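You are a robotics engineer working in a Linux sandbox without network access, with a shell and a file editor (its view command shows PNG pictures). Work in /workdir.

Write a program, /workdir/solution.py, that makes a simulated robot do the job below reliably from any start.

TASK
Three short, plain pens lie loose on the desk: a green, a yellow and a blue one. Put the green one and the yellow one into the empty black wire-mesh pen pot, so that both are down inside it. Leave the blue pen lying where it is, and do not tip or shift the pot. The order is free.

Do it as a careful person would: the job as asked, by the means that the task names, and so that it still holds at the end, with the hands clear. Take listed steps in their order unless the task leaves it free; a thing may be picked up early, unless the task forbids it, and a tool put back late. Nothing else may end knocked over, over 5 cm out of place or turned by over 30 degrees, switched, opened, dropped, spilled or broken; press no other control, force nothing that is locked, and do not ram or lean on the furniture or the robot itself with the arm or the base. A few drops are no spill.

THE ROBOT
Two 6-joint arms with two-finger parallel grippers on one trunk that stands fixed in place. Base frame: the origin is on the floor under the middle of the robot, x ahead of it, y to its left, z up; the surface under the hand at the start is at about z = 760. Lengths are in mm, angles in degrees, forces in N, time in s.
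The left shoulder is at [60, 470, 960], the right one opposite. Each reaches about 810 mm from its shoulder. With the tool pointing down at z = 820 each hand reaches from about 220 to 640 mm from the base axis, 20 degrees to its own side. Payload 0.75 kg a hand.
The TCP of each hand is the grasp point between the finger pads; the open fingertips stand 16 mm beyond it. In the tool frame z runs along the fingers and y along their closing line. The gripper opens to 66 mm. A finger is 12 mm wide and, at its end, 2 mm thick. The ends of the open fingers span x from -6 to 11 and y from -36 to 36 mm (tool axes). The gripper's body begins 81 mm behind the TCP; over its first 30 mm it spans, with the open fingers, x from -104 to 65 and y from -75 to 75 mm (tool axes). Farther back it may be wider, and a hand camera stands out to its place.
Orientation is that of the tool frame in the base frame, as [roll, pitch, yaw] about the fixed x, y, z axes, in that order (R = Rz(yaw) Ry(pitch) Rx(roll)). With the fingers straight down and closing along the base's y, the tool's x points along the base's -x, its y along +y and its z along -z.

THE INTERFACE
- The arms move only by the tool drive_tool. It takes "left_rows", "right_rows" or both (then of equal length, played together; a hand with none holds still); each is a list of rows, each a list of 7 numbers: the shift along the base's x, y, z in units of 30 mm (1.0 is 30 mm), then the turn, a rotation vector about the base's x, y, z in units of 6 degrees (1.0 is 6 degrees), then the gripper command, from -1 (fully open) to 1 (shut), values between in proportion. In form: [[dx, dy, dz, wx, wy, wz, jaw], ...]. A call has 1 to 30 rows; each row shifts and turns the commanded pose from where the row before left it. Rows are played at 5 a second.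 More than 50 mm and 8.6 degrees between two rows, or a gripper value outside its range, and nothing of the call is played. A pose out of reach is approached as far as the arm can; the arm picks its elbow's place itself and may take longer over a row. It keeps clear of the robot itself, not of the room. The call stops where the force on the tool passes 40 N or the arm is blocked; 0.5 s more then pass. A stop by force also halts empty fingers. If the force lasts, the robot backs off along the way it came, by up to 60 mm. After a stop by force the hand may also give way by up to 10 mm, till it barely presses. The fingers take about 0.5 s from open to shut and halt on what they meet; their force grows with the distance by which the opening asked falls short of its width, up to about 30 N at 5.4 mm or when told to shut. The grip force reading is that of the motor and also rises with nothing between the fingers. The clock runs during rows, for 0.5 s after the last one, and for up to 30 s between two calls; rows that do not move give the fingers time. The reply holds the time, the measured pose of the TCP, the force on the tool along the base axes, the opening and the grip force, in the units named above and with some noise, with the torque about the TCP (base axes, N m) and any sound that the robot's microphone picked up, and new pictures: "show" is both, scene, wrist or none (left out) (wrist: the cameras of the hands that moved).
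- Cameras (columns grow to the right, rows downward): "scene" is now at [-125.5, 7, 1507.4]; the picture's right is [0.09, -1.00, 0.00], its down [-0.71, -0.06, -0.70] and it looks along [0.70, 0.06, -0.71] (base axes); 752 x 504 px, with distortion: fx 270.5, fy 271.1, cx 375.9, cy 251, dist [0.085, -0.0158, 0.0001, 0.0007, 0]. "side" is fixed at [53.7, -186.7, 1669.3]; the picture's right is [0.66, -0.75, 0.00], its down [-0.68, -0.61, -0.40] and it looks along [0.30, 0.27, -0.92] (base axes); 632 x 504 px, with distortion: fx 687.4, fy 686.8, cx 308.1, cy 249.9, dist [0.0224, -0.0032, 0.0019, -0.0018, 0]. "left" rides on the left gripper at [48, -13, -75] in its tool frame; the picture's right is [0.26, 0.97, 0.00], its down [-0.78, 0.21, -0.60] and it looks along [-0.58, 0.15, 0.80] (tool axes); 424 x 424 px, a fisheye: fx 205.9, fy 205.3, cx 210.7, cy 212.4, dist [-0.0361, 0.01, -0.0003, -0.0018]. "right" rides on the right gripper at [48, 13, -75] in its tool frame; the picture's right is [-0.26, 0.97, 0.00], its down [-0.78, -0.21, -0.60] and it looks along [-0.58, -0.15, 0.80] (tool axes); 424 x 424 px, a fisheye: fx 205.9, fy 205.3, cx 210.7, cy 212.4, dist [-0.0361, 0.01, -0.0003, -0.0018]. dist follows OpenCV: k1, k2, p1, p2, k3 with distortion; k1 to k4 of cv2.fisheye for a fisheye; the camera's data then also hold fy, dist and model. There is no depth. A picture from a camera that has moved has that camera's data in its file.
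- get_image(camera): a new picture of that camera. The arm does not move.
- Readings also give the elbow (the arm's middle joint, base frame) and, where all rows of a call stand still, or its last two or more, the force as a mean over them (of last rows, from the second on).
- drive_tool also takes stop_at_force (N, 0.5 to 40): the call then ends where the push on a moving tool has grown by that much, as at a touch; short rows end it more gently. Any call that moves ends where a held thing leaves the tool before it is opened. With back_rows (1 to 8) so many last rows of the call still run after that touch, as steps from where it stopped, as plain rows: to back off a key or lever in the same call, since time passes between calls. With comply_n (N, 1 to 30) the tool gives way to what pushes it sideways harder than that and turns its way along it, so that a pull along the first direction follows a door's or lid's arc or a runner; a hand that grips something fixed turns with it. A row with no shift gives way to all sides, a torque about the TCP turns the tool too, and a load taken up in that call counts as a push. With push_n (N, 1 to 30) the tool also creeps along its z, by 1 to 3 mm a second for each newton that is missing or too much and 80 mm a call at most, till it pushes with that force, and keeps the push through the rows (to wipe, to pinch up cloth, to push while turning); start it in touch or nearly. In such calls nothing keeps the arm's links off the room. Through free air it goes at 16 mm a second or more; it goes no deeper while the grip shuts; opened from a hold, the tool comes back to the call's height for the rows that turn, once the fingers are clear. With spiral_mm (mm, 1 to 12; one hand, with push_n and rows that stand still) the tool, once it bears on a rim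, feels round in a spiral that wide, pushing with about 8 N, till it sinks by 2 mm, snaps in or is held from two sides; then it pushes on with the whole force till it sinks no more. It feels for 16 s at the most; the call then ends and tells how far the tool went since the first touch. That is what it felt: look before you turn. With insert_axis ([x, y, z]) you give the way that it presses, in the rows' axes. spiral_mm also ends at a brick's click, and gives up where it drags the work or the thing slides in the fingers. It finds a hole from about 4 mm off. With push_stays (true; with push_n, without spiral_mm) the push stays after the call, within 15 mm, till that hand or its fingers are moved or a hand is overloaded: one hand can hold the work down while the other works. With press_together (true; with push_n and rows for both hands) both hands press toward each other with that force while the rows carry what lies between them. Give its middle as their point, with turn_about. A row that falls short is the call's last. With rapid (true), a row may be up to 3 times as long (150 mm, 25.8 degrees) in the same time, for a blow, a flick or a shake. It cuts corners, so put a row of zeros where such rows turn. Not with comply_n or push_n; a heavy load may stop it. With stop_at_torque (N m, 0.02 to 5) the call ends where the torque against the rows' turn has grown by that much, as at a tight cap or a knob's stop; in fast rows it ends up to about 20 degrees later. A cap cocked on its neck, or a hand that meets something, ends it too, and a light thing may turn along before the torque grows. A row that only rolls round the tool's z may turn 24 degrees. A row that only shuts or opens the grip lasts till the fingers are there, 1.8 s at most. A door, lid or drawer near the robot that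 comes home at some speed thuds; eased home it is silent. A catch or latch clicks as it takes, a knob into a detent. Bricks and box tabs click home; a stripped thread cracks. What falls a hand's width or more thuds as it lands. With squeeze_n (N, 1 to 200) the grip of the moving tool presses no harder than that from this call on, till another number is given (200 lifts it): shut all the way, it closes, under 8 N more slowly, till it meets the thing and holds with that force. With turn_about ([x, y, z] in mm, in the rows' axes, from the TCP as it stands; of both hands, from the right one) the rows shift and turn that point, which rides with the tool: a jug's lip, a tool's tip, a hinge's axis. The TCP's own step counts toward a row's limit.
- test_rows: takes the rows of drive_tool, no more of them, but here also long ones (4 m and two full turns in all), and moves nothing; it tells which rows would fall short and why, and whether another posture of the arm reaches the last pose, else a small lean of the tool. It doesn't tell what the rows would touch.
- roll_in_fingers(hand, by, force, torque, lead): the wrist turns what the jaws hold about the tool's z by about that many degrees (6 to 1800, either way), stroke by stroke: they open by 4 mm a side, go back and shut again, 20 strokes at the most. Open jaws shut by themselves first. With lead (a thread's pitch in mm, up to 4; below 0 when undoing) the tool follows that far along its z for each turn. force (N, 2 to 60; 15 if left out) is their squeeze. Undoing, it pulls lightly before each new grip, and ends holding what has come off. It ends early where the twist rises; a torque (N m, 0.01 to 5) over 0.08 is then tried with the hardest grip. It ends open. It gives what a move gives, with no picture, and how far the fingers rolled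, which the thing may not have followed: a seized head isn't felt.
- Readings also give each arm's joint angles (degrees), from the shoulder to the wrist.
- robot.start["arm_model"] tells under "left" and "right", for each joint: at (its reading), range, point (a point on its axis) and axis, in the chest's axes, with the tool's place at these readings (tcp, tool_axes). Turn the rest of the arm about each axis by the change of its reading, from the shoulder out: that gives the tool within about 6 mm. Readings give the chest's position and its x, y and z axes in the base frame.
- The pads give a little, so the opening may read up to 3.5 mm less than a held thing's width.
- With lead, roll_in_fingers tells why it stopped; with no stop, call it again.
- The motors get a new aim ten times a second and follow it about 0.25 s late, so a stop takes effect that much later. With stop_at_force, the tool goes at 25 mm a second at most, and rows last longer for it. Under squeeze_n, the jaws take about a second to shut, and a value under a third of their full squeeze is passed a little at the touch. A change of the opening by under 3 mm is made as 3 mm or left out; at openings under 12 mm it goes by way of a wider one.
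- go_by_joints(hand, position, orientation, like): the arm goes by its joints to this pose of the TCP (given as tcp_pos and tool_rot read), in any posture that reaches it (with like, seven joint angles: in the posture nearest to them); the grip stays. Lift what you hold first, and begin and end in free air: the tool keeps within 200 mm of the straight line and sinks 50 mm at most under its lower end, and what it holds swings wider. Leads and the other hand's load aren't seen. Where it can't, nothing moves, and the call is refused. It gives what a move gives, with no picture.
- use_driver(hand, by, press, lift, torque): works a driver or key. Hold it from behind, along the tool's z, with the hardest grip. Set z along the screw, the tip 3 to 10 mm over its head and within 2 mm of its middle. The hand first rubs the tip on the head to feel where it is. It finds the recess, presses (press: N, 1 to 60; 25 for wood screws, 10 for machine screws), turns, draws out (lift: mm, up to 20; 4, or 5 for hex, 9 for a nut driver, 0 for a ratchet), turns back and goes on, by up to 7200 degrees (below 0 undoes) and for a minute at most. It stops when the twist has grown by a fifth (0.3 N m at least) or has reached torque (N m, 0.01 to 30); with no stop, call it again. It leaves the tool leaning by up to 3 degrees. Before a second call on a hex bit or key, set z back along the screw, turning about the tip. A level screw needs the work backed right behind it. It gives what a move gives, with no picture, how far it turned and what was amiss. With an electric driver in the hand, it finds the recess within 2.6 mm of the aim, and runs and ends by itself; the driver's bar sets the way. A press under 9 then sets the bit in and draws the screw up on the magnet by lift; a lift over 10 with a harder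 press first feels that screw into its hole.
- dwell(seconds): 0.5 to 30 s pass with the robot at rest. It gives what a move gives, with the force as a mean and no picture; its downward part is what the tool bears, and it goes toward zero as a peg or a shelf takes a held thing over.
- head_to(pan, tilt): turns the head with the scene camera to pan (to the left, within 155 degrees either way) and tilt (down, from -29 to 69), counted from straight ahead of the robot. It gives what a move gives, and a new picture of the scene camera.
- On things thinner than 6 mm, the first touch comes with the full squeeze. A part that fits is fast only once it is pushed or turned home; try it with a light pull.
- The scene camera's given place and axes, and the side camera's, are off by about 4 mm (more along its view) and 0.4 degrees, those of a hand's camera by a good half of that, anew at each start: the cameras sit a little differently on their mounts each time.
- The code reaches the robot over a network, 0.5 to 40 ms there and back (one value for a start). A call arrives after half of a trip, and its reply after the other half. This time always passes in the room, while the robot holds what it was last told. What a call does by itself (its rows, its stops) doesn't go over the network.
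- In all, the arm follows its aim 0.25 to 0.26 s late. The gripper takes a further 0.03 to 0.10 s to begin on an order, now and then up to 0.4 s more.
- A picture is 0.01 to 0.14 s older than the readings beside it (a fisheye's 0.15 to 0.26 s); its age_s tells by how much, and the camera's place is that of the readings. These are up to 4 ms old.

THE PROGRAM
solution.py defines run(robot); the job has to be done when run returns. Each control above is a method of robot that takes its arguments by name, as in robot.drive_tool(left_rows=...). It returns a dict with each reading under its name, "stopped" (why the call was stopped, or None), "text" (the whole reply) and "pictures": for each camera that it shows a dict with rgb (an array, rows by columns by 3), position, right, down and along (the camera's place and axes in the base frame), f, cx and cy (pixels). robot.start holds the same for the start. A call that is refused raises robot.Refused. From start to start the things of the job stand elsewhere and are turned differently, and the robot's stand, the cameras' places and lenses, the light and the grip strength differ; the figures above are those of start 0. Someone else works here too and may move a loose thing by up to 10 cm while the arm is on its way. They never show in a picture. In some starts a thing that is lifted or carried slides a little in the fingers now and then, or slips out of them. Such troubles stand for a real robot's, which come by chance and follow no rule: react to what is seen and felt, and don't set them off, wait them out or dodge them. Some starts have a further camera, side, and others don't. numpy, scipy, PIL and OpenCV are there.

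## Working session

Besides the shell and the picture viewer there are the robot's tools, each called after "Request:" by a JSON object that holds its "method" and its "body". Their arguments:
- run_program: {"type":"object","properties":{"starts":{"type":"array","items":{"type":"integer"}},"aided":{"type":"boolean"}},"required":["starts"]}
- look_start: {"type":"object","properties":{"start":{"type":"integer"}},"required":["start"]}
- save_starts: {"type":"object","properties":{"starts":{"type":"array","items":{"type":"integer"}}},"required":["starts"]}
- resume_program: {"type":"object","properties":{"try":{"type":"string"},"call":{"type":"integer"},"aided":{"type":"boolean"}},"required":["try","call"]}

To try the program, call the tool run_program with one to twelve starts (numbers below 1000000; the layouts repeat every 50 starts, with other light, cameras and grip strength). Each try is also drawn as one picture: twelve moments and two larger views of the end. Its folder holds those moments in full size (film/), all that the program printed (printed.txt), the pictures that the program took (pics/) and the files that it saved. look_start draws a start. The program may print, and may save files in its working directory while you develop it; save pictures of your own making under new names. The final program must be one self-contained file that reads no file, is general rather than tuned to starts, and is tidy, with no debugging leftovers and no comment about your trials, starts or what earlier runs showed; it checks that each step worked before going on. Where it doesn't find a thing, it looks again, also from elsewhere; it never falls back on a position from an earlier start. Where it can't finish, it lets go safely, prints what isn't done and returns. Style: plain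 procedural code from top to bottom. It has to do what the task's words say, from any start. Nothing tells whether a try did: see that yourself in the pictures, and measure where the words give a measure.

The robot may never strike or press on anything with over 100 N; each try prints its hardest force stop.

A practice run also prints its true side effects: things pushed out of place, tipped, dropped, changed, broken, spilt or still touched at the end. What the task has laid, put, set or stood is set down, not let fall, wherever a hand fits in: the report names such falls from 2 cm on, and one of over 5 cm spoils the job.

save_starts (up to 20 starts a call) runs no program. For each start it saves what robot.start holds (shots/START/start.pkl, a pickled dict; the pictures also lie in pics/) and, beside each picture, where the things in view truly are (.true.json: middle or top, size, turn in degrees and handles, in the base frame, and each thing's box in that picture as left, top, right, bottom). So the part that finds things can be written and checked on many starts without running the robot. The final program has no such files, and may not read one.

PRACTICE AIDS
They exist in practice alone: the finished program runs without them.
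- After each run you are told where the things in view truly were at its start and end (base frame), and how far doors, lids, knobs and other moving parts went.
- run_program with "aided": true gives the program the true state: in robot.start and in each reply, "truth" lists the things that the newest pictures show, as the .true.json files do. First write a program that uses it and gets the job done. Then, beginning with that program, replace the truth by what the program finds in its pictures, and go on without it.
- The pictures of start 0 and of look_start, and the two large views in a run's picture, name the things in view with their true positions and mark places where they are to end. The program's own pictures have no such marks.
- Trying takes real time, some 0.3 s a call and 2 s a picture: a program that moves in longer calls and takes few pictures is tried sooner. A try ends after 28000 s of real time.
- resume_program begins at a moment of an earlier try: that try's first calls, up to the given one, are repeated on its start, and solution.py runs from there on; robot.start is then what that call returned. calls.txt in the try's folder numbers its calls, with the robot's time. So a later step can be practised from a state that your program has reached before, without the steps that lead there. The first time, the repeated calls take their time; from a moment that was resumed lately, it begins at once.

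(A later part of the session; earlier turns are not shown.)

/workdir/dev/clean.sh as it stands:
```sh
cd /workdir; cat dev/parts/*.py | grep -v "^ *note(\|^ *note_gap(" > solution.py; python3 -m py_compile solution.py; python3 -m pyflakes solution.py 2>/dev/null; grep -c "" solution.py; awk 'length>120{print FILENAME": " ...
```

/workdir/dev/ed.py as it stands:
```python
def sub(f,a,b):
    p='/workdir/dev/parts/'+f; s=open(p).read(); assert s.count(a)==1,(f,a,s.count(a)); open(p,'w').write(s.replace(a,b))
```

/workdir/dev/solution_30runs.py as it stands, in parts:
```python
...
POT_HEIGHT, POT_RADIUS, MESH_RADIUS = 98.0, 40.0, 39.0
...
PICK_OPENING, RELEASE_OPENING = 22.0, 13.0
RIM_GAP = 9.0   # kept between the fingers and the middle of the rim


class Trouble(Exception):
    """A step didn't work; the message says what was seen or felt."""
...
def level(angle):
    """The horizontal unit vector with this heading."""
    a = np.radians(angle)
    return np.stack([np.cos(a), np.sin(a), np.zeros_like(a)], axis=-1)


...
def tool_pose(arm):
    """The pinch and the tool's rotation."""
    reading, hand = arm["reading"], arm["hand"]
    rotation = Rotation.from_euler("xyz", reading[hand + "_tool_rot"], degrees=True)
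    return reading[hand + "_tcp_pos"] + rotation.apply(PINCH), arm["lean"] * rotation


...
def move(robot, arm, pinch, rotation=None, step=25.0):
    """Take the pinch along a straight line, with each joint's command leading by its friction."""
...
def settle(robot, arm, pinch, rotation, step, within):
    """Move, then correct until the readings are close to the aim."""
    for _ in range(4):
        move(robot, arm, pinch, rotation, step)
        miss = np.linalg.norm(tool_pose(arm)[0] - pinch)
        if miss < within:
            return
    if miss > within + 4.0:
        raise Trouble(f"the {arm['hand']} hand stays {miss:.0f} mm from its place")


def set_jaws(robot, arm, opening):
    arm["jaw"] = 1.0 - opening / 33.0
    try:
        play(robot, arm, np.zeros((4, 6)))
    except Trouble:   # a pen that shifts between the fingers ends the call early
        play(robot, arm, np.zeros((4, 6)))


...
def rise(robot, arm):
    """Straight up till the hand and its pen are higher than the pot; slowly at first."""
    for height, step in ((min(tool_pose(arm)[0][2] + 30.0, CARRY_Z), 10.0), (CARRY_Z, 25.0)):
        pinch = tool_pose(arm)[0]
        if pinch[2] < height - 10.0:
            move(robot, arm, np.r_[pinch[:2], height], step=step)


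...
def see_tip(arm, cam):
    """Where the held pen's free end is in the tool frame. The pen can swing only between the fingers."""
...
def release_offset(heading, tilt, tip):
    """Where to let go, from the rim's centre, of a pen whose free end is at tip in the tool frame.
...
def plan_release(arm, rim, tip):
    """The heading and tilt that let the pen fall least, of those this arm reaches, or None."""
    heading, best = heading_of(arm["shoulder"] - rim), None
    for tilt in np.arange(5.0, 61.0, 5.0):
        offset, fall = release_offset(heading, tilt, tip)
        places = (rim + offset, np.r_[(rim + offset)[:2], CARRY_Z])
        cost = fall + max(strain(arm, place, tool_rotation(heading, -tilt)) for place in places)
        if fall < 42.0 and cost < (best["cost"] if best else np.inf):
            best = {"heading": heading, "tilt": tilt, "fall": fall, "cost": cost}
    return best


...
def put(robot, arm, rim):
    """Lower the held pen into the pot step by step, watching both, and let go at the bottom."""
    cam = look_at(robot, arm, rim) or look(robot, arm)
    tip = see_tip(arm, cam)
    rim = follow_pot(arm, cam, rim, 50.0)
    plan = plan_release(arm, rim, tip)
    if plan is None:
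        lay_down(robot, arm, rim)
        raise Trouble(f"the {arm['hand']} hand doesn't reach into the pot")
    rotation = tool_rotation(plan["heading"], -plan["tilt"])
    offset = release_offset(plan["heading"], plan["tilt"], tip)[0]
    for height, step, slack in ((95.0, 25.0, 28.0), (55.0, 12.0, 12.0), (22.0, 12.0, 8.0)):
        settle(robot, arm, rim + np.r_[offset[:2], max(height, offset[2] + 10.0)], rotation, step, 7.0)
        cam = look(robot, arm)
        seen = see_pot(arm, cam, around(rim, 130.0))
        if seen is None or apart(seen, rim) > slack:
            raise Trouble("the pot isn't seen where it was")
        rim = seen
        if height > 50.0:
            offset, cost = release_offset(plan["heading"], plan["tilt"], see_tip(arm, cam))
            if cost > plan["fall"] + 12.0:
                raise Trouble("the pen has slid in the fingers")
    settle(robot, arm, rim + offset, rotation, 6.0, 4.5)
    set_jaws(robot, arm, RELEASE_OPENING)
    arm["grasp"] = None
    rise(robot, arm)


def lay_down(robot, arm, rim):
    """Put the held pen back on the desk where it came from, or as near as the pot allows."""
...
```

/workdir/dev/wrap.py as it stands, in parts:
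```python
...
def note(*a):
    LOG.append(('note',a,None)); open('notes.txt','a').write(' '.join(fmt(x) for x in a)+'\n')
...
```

```bash
cd /workdir && cp -r dev/parts dev/parts_v6 && python3 - <<'EOF'
exec(open('dev/ed.py').read())
sub('50_move.py','''    """Move, then correct until the readings are close to the aim."""
    for _ in range(4):
''','''    """Move, and correct once if need be. More would press ever harder on anything in the way."""
    for _ in range(2):
''')
sub('10_const.py','''RIM_GAP = 9.0   # kept between the fingers and the middle of the rim
''','''RIM_GAP = 9.0   # kept between the fingers and the middle of the rim
MOST_FALL = 45.0   # a pen whose free end is higher over the pot's floor isn't let go
''')
sub('60_plan.py','if fall < 42.0 and cost','if fall < MOST_FALL - 3.0 and cost')
sub('70_task.py','''            offset, cost = release_offset(plan["heading"], plan["tilt"], see_tip(arm, cam))
''','''            tip = see_tip(arm, cam)
            offset, cost = release_offset(plan["heading"], plan["tilt"], tip)
''')
sub('70_task.py','''    settle(robot, arm, rim + offset, rotation, 6.0, 4.5)
''','''    move(robot, arm, rim + offset, rotation, 6.0)   # no correction here: the pen may rest on the other one
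''')
sub('70_task.py','''    set_jaws(robot, arm, RELEASE_OPENING)
    arm["grasp"] = None
    rise(robot, arm)


def lay_down''','''    if tool_pose(arm)[0][2] + rotation.apply(tip)[2] > rim[2] - POT_HEIGHT + MOST_FALL:
        raise Trouble("the pen doesn't get down into the pot")
    set_jaws(robot, arm, RELEASE_OPENING)
    arm["grasp"] = None
    rise(robot, arm)


def lay_down''')
EOF
sh dev/clean.sh; diff dev/solution_30runs.py solution.py; cat dev/t_moved.py | head -20
cat > dev/stale.py <<'EOF'


# ---- development: pretend that things were moved after they had been seen
_find_pen, _put, _count = find_pen, put, {'pen': 0, 'put': 0}
_rng = np.random.default_rng()
def _shift():
    s = _rng.uniform(30.0, 100.0) * level(_rng.uniform(0.0, 360.0)); note('STALE', s); return s
def find_pen(*a):
    ends, rim, blue = _find_pen(*a); _count['pen'] += 1
    if _count['pen'] == 1: ends = ends + _shift()
    return ends, rim, blue
def put(robot, arm, rim):
    _count['put'] += 1
    return _put(robot, arm, rim + _shift() if _count['put'] == 1 else rim)
EOF
sh dev/build.sh; cat dev/stale.py >> solution.py; python3 -m py_compile solution.py
```

```text
937
9:Lengths are in mm, angles in degrees, places in the base frame unless noted.
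30a31
> MOST_FALL = 45.0   # a pen whose free end is higher over the pot's floor isn't let go
429,430c430,431
<     """Move, then correct until the readings are close to the aim."""
<     for _ in range(4):
---
>     """Move, and correct once if need be. More would press ever harder on anything in the way."""
>     for _ in range(2):
701c702
<         if fall < 42.0 and cost < (best["cost"] if best else np.inf):
---
>         if fall < MOST_FALL - 3.0 and cost < (best["cost"] if best else np.inf):
855c856,857
<             offset, cost = release_offset(plan["heading"], plan["tilt"], see_tip(arm, cam))
---
>             tip = see_tip(arm, cam)
>             offset, cost = release_offset(plan["heading"], plan["tilt"], tip)
858c860,862
<     settle(robot, arm, rim + offset, rotation, 6.0, 4.5)
---
>     move(robot, arm, rim + offset, rotation, 6.0)   # no correction here: the pen may rest on the other one
>     if tool_pose(arm)[0][2] + rotation.apply(tip)[2] > rim[2] - POT_HEIGHT + MOST_FALL:
>         raise Trouble("the pen doesn't get down into the pot")
import glob,pickle,numpy as np,os
seen=set(); lay={}
for run in sorted(glob.glob('/workdir/runs/0*')):
    if not os.path.exists(run+'/log.pkl'): continue
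    try: L=pickle.load(open(run+'/log.pkl','rb'))
    except Exception: continue
    if len(L[0])!=3: continue
    st=int(run.split('start')[-1].split('_')[0]); T={}; got=False
    for i,(n,k,r) in enumerate(L):
        if n=='note' or not r: continue
        for t in r.get('truth') or []:
            got=True; c=np.array(t['centre']); p=T.get(t['name'])
            if p is None and t['name'] in('pen pot','green mini pen'): lay.setdefault(st%50,{})[t['name']]=c[:2]
            if p is not None and np.linalg.norm(c-p)>12 and abs(c[2]-p[2])<2:
                d=min(np.linalg.norm(np.array(r[h+'_tcp_pos'])-c) for h in('left','right'))
                if d>90 and (c[2]<770 or 'mini' not in t['name']): print(run[-12:],i,t['name'],p,c,round(d))
            T[t['name']]=c
    if got: seen.add(st)
print(len(seen),sorted(seen))
for k in sorted(lay):
```

Request:
{"method": "run_program", "body": {"starts": [92,142,75,89,97], "aided": true}}

```text
start 92: the program ran to its end; ended at 234 s after 122 calls; force stops 0; side effects: none; picture: runs/043_start92/film.png
truly, at the start (base frame, mm): green mini pen middle [400.0, -120.0, 763.0], turned -70.0 degrees; pen pot middle [408.0, -44.0, 809.0], turned 80.0 degrees; yellow mini pen middle [400.0, 120.0, 763.0], turned -110.0 degrees; floral pocket mirror middle [541.0, -145.0, 765.0], turned -130.0 degrees; blue mini pen middle [400.0, 220.0, 763.0], turned -110.0 degrees; grey floral bag clip lever middle [569.0, -232.0, 781.0], turned to -0.0 degrees (shut 0.0, open 20.0); grey floral bag clip middle [571.0, -230.0, 775.0], turned -55.0 degrees; lemon print bag clip lever middle [577.0, -268.0, 781.0], turned to -0.0 degrees (shut 0.0, open 20.0); lemon print bag clip middle [580.0, -267.0, 775.0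], turned -69.0 degrees; pink flower magnet middle [638.0, -202.0, 783.0], turned -90.0 degrees; yellow flower magnet middle [636.0, -226.0, 783.0], turned -90.0 degrees; long marker cap middle [571.0, -368.0, 775.0], turned 83.0 degrees; floral click pen middle [616.0, -306.0, 774.0], turned 85.0 degrees; cream note card middle [540.0, 190.0, 761.0], turned -90.0 degrees; teal highlighter middle [629.0, -321.0, 776.0], turned 82.0 degrees; mint sticky note pad middle [654.0, -217.0, 774.0], turned -85.0 degrees
truly, at the end (base frame, mm): green mini pen middle [400.0, -41.0, 786.0], turned 108.0 degrees; pen pot middle [408.0, -44.0, 809.0], turned 80.0 degrees; yellow mini pen middle [409.0, -42.0, 784.0], turned 38.0 degrees; paste brush middle [323.0, 400.0, 765.0], turned -90.0 degrees; blue mini pen middle [400.0, 220.0, 763.0], turned -110.0 degrees; ink pad lid middle [534.0, 380.0, 775.0], turned to -0.0 degrees (shut 0.0, open 178.0); ink pad middle [534.0, 380.0, 767.0], turned -90.0 degrees; long marker cap middle [571.0, -368.0, 775.0], turned 83.0 degrees; lemon print bag clip lever middle [577.0, -268.0, 781.0], turned to -0.0 degrees (shut 0.0, open 20.0); grey floral bag clip lever middle [569.0, -232.0, 781.0], turned to -0.0 degrees (shut 0.0, open 20.0); lemon print bag clip middle [580.0, -267.0, 775.0], turned -69.0 degrees; grey floral bag clip middle [571.0, -230.0, 775.0], turned -55.0 degrees; rubber stamp middle [550.0, 490.0, 799.0], turned -90.0 degrees; cream note card middle [540.0, 190.0, 761.0], turned -90.0 degrees; lilac crystal pen middle [605.0, -352.0, 774.0], turned 85.0 degrees; paper flower middle [590.0, 285.0, 760.0], turned -80.0 degrees
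truly, parts that move: grey floral bag clip lever turns from 0 (shut) to 20 (open) degrees: -0 at the start, -0 to -0 on the way, -0 at the end; lemon print bag clip lever turns from 0 (shut) to 20 (open) degrees: -0 at the start, -0 to -0 on the way, -0 at the end; ink pad lid turns from 0 (shut) to 178 (open) degrees: -0 at the start, -0 to -0 on the way, -0 at the end; correction tape supply reel turns from 0 (shut) to 360 (open) degrees: -0 at the start, -0 to -0 on the way, -0 at the end
Looking again: neither hand gets at the green pen.
Looking again: the pot isn't seen where it was.
Done: the green and the yellow pen are in the pot.

start 142: the program ran to its end; ended at 234 s after 123 calls; force stops 0; side effects: none; picture: runs/043_start142/film.png
truly, at the start (base frame, mm): green mini pen middle [400.0, -120.0, 763.0], turned -70.0 degrees; pen pot middle [408.0, -44.0, 809.0], turned 80.0 degrees; yellow mini pen middle [400.0, 120.0, 763.0], turned -110.0 degrees; blue mini pen middle [400.0, 220.0, 763.0], turned -110.0 degrees; floral pocket mirror middle [541.0, -145.0, 765.0], turned -130.0 degrees; cream note card middle [540.0, 190.0, 761.0], turned -90.0 degrees; order pad middle [585.0, 40.0, 764.0], turned -86.0 degrees; grey floral bag clip lever middle [570.0, -232.0, 781.0], turned to -0.0 degrees (shut 0.0, open 20.0); paste brush middle [323.0, 400.0, 765.0], turned -90.0 degrees; grey floral bag clip middle [572.0, -230.0, 775.0], turned -55.0 degrees
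truly, at the end (base frame, mm): green mini pen middle [405.0, -47.0, 789.0], turned -134.0 degrees; pen pot middle [408.0, -44.0, 809.0], turned 80.0 degrees; yellow mini pen middle [408.0, -44.0, 783.0], turned 19.0 degrees; paste brush middle [323.0, 400.0, 765.0], turned -90.0 degrees; blue mini pen middle [400.0, 220.0, 763.0], turned -110.0 degrees; ink pad lid middle [534.0, 380.0, 775.0], turned to -0.0 degrees (shut 0.0, open 178.0); ink pad middle [534.0, 380.0, 767.0], turned -90.0 degrees; long marker cap middle [571.0, -368.0, 775.0], turned 83.0 degrees; lemon print bag clip lever middle [577.0, -268.0, 781.0], turned to -0.0 degrees (shut 0.0, open 20.0); grey floral bag clip lever middle [570.0, -232.0, 781.0], turned to -0.0 degrees (shut 0.0, open 20.0); lemon print bag clip middle [580.0, -267.0, 775.0], turned -69.0 degrees; grey floral bag clip middle [572.0, -230.0, 775.0], turned -55.0 degrees; cream note card middle [540.0, 190.0, 761.0], turned -90.0 degrees; rubber stamp middle [550.0, 490.0, 799.0], turned -90.0 degrees; lilac crystal pen middle [605.0, -352.0, 774.0], turned 85.0 degrees; paper flower middle [590.0, 285.0, 760.0], turned -80.0 degrees
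truly, parts that move: grey floral bag clip lever turns from 0 (shut) to 20 (open) degrees: -0 at the start, -0 to -0 on the way, -0 at the end; ink pad lid turns from 0 (shut) to 178 (open) degrees: -0 at the start, -0 to -0 on the way, -0 at the end; lemon print bag clip lever turns from 0 (shut) to 20 (open) degrees: -0 at the start, -0 to -0 on the way, -0 at the end; correction tape supply reel turns from 0 (shut) to 360 (open) degrees: -0 at the start, -0 to -0 on the way, -0 at the end
Looking again: neither hand gets at the green pen.
Looking again: the pot isn't seen where it was.
Done: the green and the yellow pen are in the pot.

start 75: the program ran to its end; ended at 328 s after 160 calls; force stops 0; side effects: none; picture: runs/043_start75/film.png
truly, at the start (base frame, mm): green mini pen middle [400.0, -120.0, 763.0], turned -70.0 degrees; pen pot middle [356.0, 54.0, 809.0], turned -172.0 degrees; yellow mini pen middle [400.0, 120.0, 763.0], turned -110.0 degrees; blue mini pen middle [400.0, 220.0, 763.0], turned -110.0 degrees; cream note card middle [540.0, 190.0, 761.0], turned -90.0 degrees; floral pocket mirror middle [541.0, -145.0, 765.0], turned -130.0 degrees; paste brush middle [323.0, 400.0, 765.0], turned -90.0 degrees; lemon print bag clip lever middle [577.0, -268.0, 781.0], turned to -0.0 degrees (shut 0.0, open 20.0); order pad middle [585.0, 40.0, 764.0], turned -86.0 degrees; lemon print bag clip middle [580.0, -267.0, 775.0], turned -69.0 degrees; paper flower middle [590.0, 285.0, 760.0], turned -80.0 degrees; ink pad lid middle [534.0, 380.0, 775.0], turned to -0.0 degrees (shut 0.0, open 178.0); ink pad middle [534.0, 380.0, 767.0], turned -90.0 degrees; yellow flower magnet middle [636.0, -226.0, 783.0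], turned -90.0 degrees; green note card middle [640.0, 190.0, 761.0], turned -90.0 degrees; long marker cap middle [571.0, -368.0, 775.0], turned 83.0 degrees
truly, at the end (base frame, mm): green mini pen middle [364.0, 75.0, 803.0], turned 151.0 degrees; pen pot middle [356.0, 54.0, 809.0], turned -172.0 degrees; yellow mini pen middle [356.0, 54.0, 783.0], turned 49.0 degrees; paste brush middle [323.0, 400.0, 765.0], turned -90.0 degrees; blue mini pen middle [400.0, 220.0, 763.0], turned -110.0 degrees; ink pad lid middle [534.0, 380.0, 775.0], turned to -0.0 degrees (shut 0.0, open 178.0); ink pad middle [534.0, 380.0, 767.0], turned -90.0 degrees; long marker cap middle [571.0, -368.0, 775.0], turned 83.0 degrees; lemon print bag clip lever middle [577.0, -268.0, 781.0], turned to -0.0 degrees (shut 0.0, open 20.0); grey floral bag clip lever middle [570.0, -232.0, 781.0], turned to -0.0 degrees (shut 0.0, open 20.0); rubber stamp middle [550.0, 490.0, 799.0], turned -90.0 degrees; cream note card middle [540.0, 190.0, 761.0], turned -90.0 degrees; lemon print bag clip middle [580.0, -267.0, 775.0], turned -69.0 degrees; paper flower middle [590.0, 285.0, 760.0], turned -80.0 degrees; lilac crystal pen middle [605.0, -352.0, 774.0], turned 85.0 degrees; floral pocket mirror middle [541.0, -145.0, 765.0], turned -130.0 degrees
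truly, parts that move: lemon print bag clip lever turns from 0 (shut) to 20 (open) degrees: -0 at the start, -0 to -0 on the way, -0 at the end; ink pad lid turns from 0 (shut) to 178 (open) degrees: -0 at the start, -0 to -0 on the way, -0 at the end; grey floral bag clip lever turns from 0 (shut) to 20 (open) degrees: -0 at the start, -0 to -0 on the way, -0 at the end; correction tape supply reel turns from 0 (shut) to 360 (open) degrees: -0 at the start, -0 to -0 on the way, -0 at the end
Looking again: the green pen isn't seen where it was.
Looking again: the pot isn't seen where it was.
Done: the green and the yellow pen are in the pot.

start 89: the program ran to its end; ended at 309 s after 158 calls; force stops 0; side effects: none; picture: runs/043_start89/film.png
truly, at the start (base frame, mm): green mini pen middle [450.0, -170.0, 763.0], turned -70.0 degrees; pen pot middle [366.0, -94.0, 809.0], turned -19.0 degrees; yellow mini pen middle [450.0, 70.0, 763.0], turned -110.0 degrees; blue mini pen middle [450.0, 170.0, 763.0], turned -110.0 degrees; floral pocket mirror middle [591.0, -195.0, 765.0], turned -130.0 degrees; cream note card middle [590.0, 140.0, 761.0], turned -90.0 degrees; paste brush middle [373.0, 350.0, 765.0], turned -90.0 degrees; lemon print bag clip lever middle [627.0, -318.0, 781.0], turned to -0.0 degrees (shut 0.0, open 20.0); order pad middle [635.0, -10.0, 764.0], turned -86.0 degrees; long marker cap middle [621.0, -418.0, 775.0], turned 83.0 degrees; floral click pen middle [666.0, -356.0, 774.0], turned 85.0 degrees; teal highlighter middle [679.0, -370.0, 776.0], turned 82.0 degrees; ink pad lid middle [584.0, 330.0, 775.0], turned to -0.0 degrees (shut 0.0, open 178.0); paper flower middle [640.0, 235.0, 760.0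], turned -80.0 degrees; mint sticky note pad middle [704.0, -267.0, 774.0], turned -85.0 degrees; correction tape supply reel middle [691.0, -334.0, 775.0], turned to -0.0 degrees (shut 0.0, open 360.0)
truly, at the end (base frame, mm): green mini pen middle [366.0, -95.0, 793.0], turned 27.0 degrees; pen pot middle [366.0, -94.0, 809.0], turned -19.0 degrees; yellow mini pen middle [360.0, -94.0, 785.0], turned -13.0 degrees; paste brush middle [373.0, 350.0, 765.0], turned -90.0 degrees; blue mini pen middle [450.0, 170.0, 763.0], turned -110.0 degrees; ink pad lid middle [584.0, 330.0, 775.0], turned to -0.0 degrees (shut 0.0, open 178.0); ink pad middle [584.0, 330.0, 767.0], turned -90.0 degrees; rubber stamp middle [600.0, 440.0, 799.0], turned -90.0 degrees; lemon print bag clip lever middle [627.0, -318.0, 781.0], turned to -0.0 degrees (shut 0.0, open 20.0); long marker cap middle [621.0, -418.0, 775.0], turned 83.0 degrees; floral pocket mirror middle [591.0, -195.0, 765.0], turned -130.0 degrees; cream note card middle [590.0, 140.0, 761.0], turned -90.0 degrees; paper flower middle [640.0, 235.0, 760.0], turned -80.0 degrees; lilac crystal pen middle [655.0, -402.0, 774.0], turned 85.0 degrees; teal highlighter middle [679.0, -370.0, 776.0], turned 82.0 degrees; floral click pen middle [666.0, -356.0, 774.0], turned 85.0 degrees
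truly, parts that move: lemon print bag clip lever turns from 0 (shut) to 20 (open) degrees: -0 at the start, -0 to -0 on the way, -0 at the end; ink pad lid turns from 0 (shut) to 178 (open) degrees: -0 at the start, -0 to -0 on the way, -0 at the end; correction tape supply reel turns from 0 (shut) to 360 (open) degrees: -0 at the start, -0 to -0 on the way, -0 at the end; grey floral bag clip lever turns from 0 (shut) to 20 (open) degrees: -0 at the start, -0 to -0 on the way, -0 at the end; top left drawer cabinet drawer slides from 0 (shut) to 315 (open) mm: 0 at the start, 0 to 0 on the way, 0 at the end
Looking again: the green pen isn't seen where it was.
Looking again: the pot isn't seen where it was.
Done: the green and the yellow pen are in the pot.

start 97: the program ran to its end; ended at 198 s after 110 calls; force stops 0; side effects: none; picture: runs/043_start97/film.png
truly, at the start (base frame, mm): green mini pen middle [450.0, -170.0, 763.0], turned -70.0 degrees; pen pot middle [391.0, -66.0, 809.0], turned -1.0 degrees; yellow mini pen middle [450.0, 70.0, 763.0], turned -110.0 degrees; blue mini pen middle [450.0, 170.0, 763.0], turned -110.0 degrees; floral pocket mirror middle [591.0, -195.0, 765.0], turned -130.0 degrees; paste brush middle [373.0, 350.0, 765.0], turned -90.0 degrees; grey floral bag clip lever middle [620.0, -282.0, 781.0], turned to -0.0 degrees (shut 0.0, open 20.0); grey floral bag clip middle [622.0, -280.0, 775.0], turned -55.0 degrees; cream note card middle [590.0, 140.0, 761.0], turned -90.0 degrees; lemon print bag clip lever middle [627.0, -318.0, 781.0], turned to -0.0 degrees (shut 0.0, open 20.0); lemon print bag clip middle [630.0, -317.0, 775.0], turned -69.0 degrees; order pad middle [635.0, -10.0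, 764.0], turned -86.0 degrees
truly, at the end (base frame, mm): green mini pen middle [391.0, -66.0, 783.0], turned 141.0 degrees; pen pot middle [391.0, -66.0, 809.0], turned -1.0 degrees; yellow mini pen middle [403.0, -86.0, 803.0], turned 9.0 degrees; paste brush middle [373.0, 350.0, 765.0], turned -90.0 degrees; blue mini pen middle [450.0, 170.0, 763.0], turned -110.0 degrees; ink pad lid middle [584.0, 330.0, 775.0], turned to -0.0 degrees (shut 0.0, open 178.0); ink pad middle [584.0, 330.0, 767.0], turned -90.0 degrees; grey floral bag clip lever middle [620.0, -282.0, 781.0], turned to -0.0 degrees (shut 0.0, open 20.0); lemon print bag clip lever middle [627.0, -318.0, 781.0], turned to -0.0 degrees (shut 0.0, open 20.0); grey floral bag clip middle [622.0, -280.0, 775.0], turned -55.0 degrees; rubber stamp middle [600.0, 440.0, 799.0], turned -90.0 degrees; lemon print bag clip middle [630.0, -317.0, 775.0], turned -69.0 degrees; long marker cap middle [621.0, -418.0, 775.0], turned 83.0 degrees; floral pocket mirror middle [591.0, -195.0, 765.0], turned -130.0 degrees; lilac crystal pen middle [655.0, -402.0, 774.0], turned 85.0 degrees; teal highlighter middle [679.0, -370.0, 776.0], turned 82.0 degrees
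truly, parts that move: grey floral bag clip lever turns from 0 (shut) to 20 (open) degrees: -0 at the start, -0 to -0 on the way, -0 at the end; lemon print bag clip lever turns from 0 (shut) to 20 (open) degrees: -0 at the start, -0 to -0 on the way, -0 at the end; ink pad lid turns from 0 (shut) to 178 (open) degrees: -0 at the start, -0 to -0 on the way, -0 at the end; correction tape supply reel turns from 0 (shut) to 360 (open) degrees: -0 at the start, -0 to -0 on the way, -0 at the end; top left drawer cabinet drawer slides from 0 (shut) to 315 (open) mm: 0 at the start, 0 to 0 on the way, 0 at the end
Done: the green and the yellow pen are in the pot.
```

```bash
cd /workdir && sh dev/clean.sh >/dev/null; python3 dev/summ.py 043; grep -h "STALE\|TROUBLE\|^down" runs/043_*/notes.txt | cut -c1-150
```

```text
043_start75 pot(356,54) d0.0 gIN yIN blue d0 | T:green pen isn't seen where it was w5.3 T:pot isn't seen where it was rel35/12 w5.3 rel15/8
043_start89 pot(366,-94) d0.0 gIN yIN blue d0 | T:green pen isn't seen where it was w5.2 T:pot isn't seen where it was rel40/17 w5.2 rel15/8
043_start92 pot(408,-44) d0.0 gIN yIN blue d0 | T:neither hand gets at green pen w5.3 T:pot isn't seen where it was rel25/13 w5.3 rel20/13
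043_start97 pot(391,-66) d0.0 gIN yIN blue d0 | w5.3 rel15/7 w5.3 rel35/13
043_start142 pot(408,-44) d0.0 gIN yIN blue d0 | T:neither hand gets at green pen w5.3 T:pot isn't seen where it was rel25/13 w5.2 rel20/12
STALE [16.7 34.1  0. ]
TROUBLE neither hand gets at the green pen
STALE [82.  0.  0.]
TROUBLE the pot isn't seen where it was
down [-0.9 -0.  -0. ] [410.2 -39.3 855.5] 0.5
down [-1.5  0.1  2.1] [405.2 -39.7 862.6] 0.5
STALE [-27.5  87.    0. ]
TROUBLE the green pen isn't seen where it was
STALE [-55.2  -3.5   0. ]
TROUBLE the pot isn't seen where it was
down [-2.2  0.1 -0.1] [357.6  51.3 854.3] 0.61
down [ 0.2  0.3 -0.5] [353.1  49.1 859.8] 0.56
STALE [64.8 70.8  0. ]
TROUBLE the green pen isn't seen where it was
STALE [-47.9   7.6   0. ]
TROUBLE the pot isn't seen where it was
down [-1.   0.7  0.9] [374.  -86.5 849.1] 0.61
down [ 0.3 -0.6  0. ] [363.1 -90.9 860.5] 0.42
STALE [ 1.8 42.2  0. ]
TROUBLE neither hand gets at the green pen
STALE [57.2 47.1  0. ]
TROUBLE the pot isn't seen where it was
down [-1.2  1.1  0.1] [410.8 -39.4 857.7] 0.51
down [ 0.8 -2.2 -0.4] [404.5 -39.7 859.4] 0.5
STALE [ 40.2 -15.8   0. ]
STALE [ 22.6 -35.1   0. ]
down [-0.7 -0.8  1. ] [387.  -64.  860.6] 0.53
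down [-0.5  2.2 -2.1] [393.9 -63.1 858.7] 0.54
```

```bash
cd /workdir && sh dev/clean.sh && grep -c "STALE\|pickle\|Spy" solution.py; ls runs | grep -c "start10[0-9][0-9]$"; md5sum solution.py
```

```text
937
9:Lengths are in mm, angles in degrees, places in the base frame unless noted.
0
0
1f55b29c55869201c616289924ad8b67  solution.py
```

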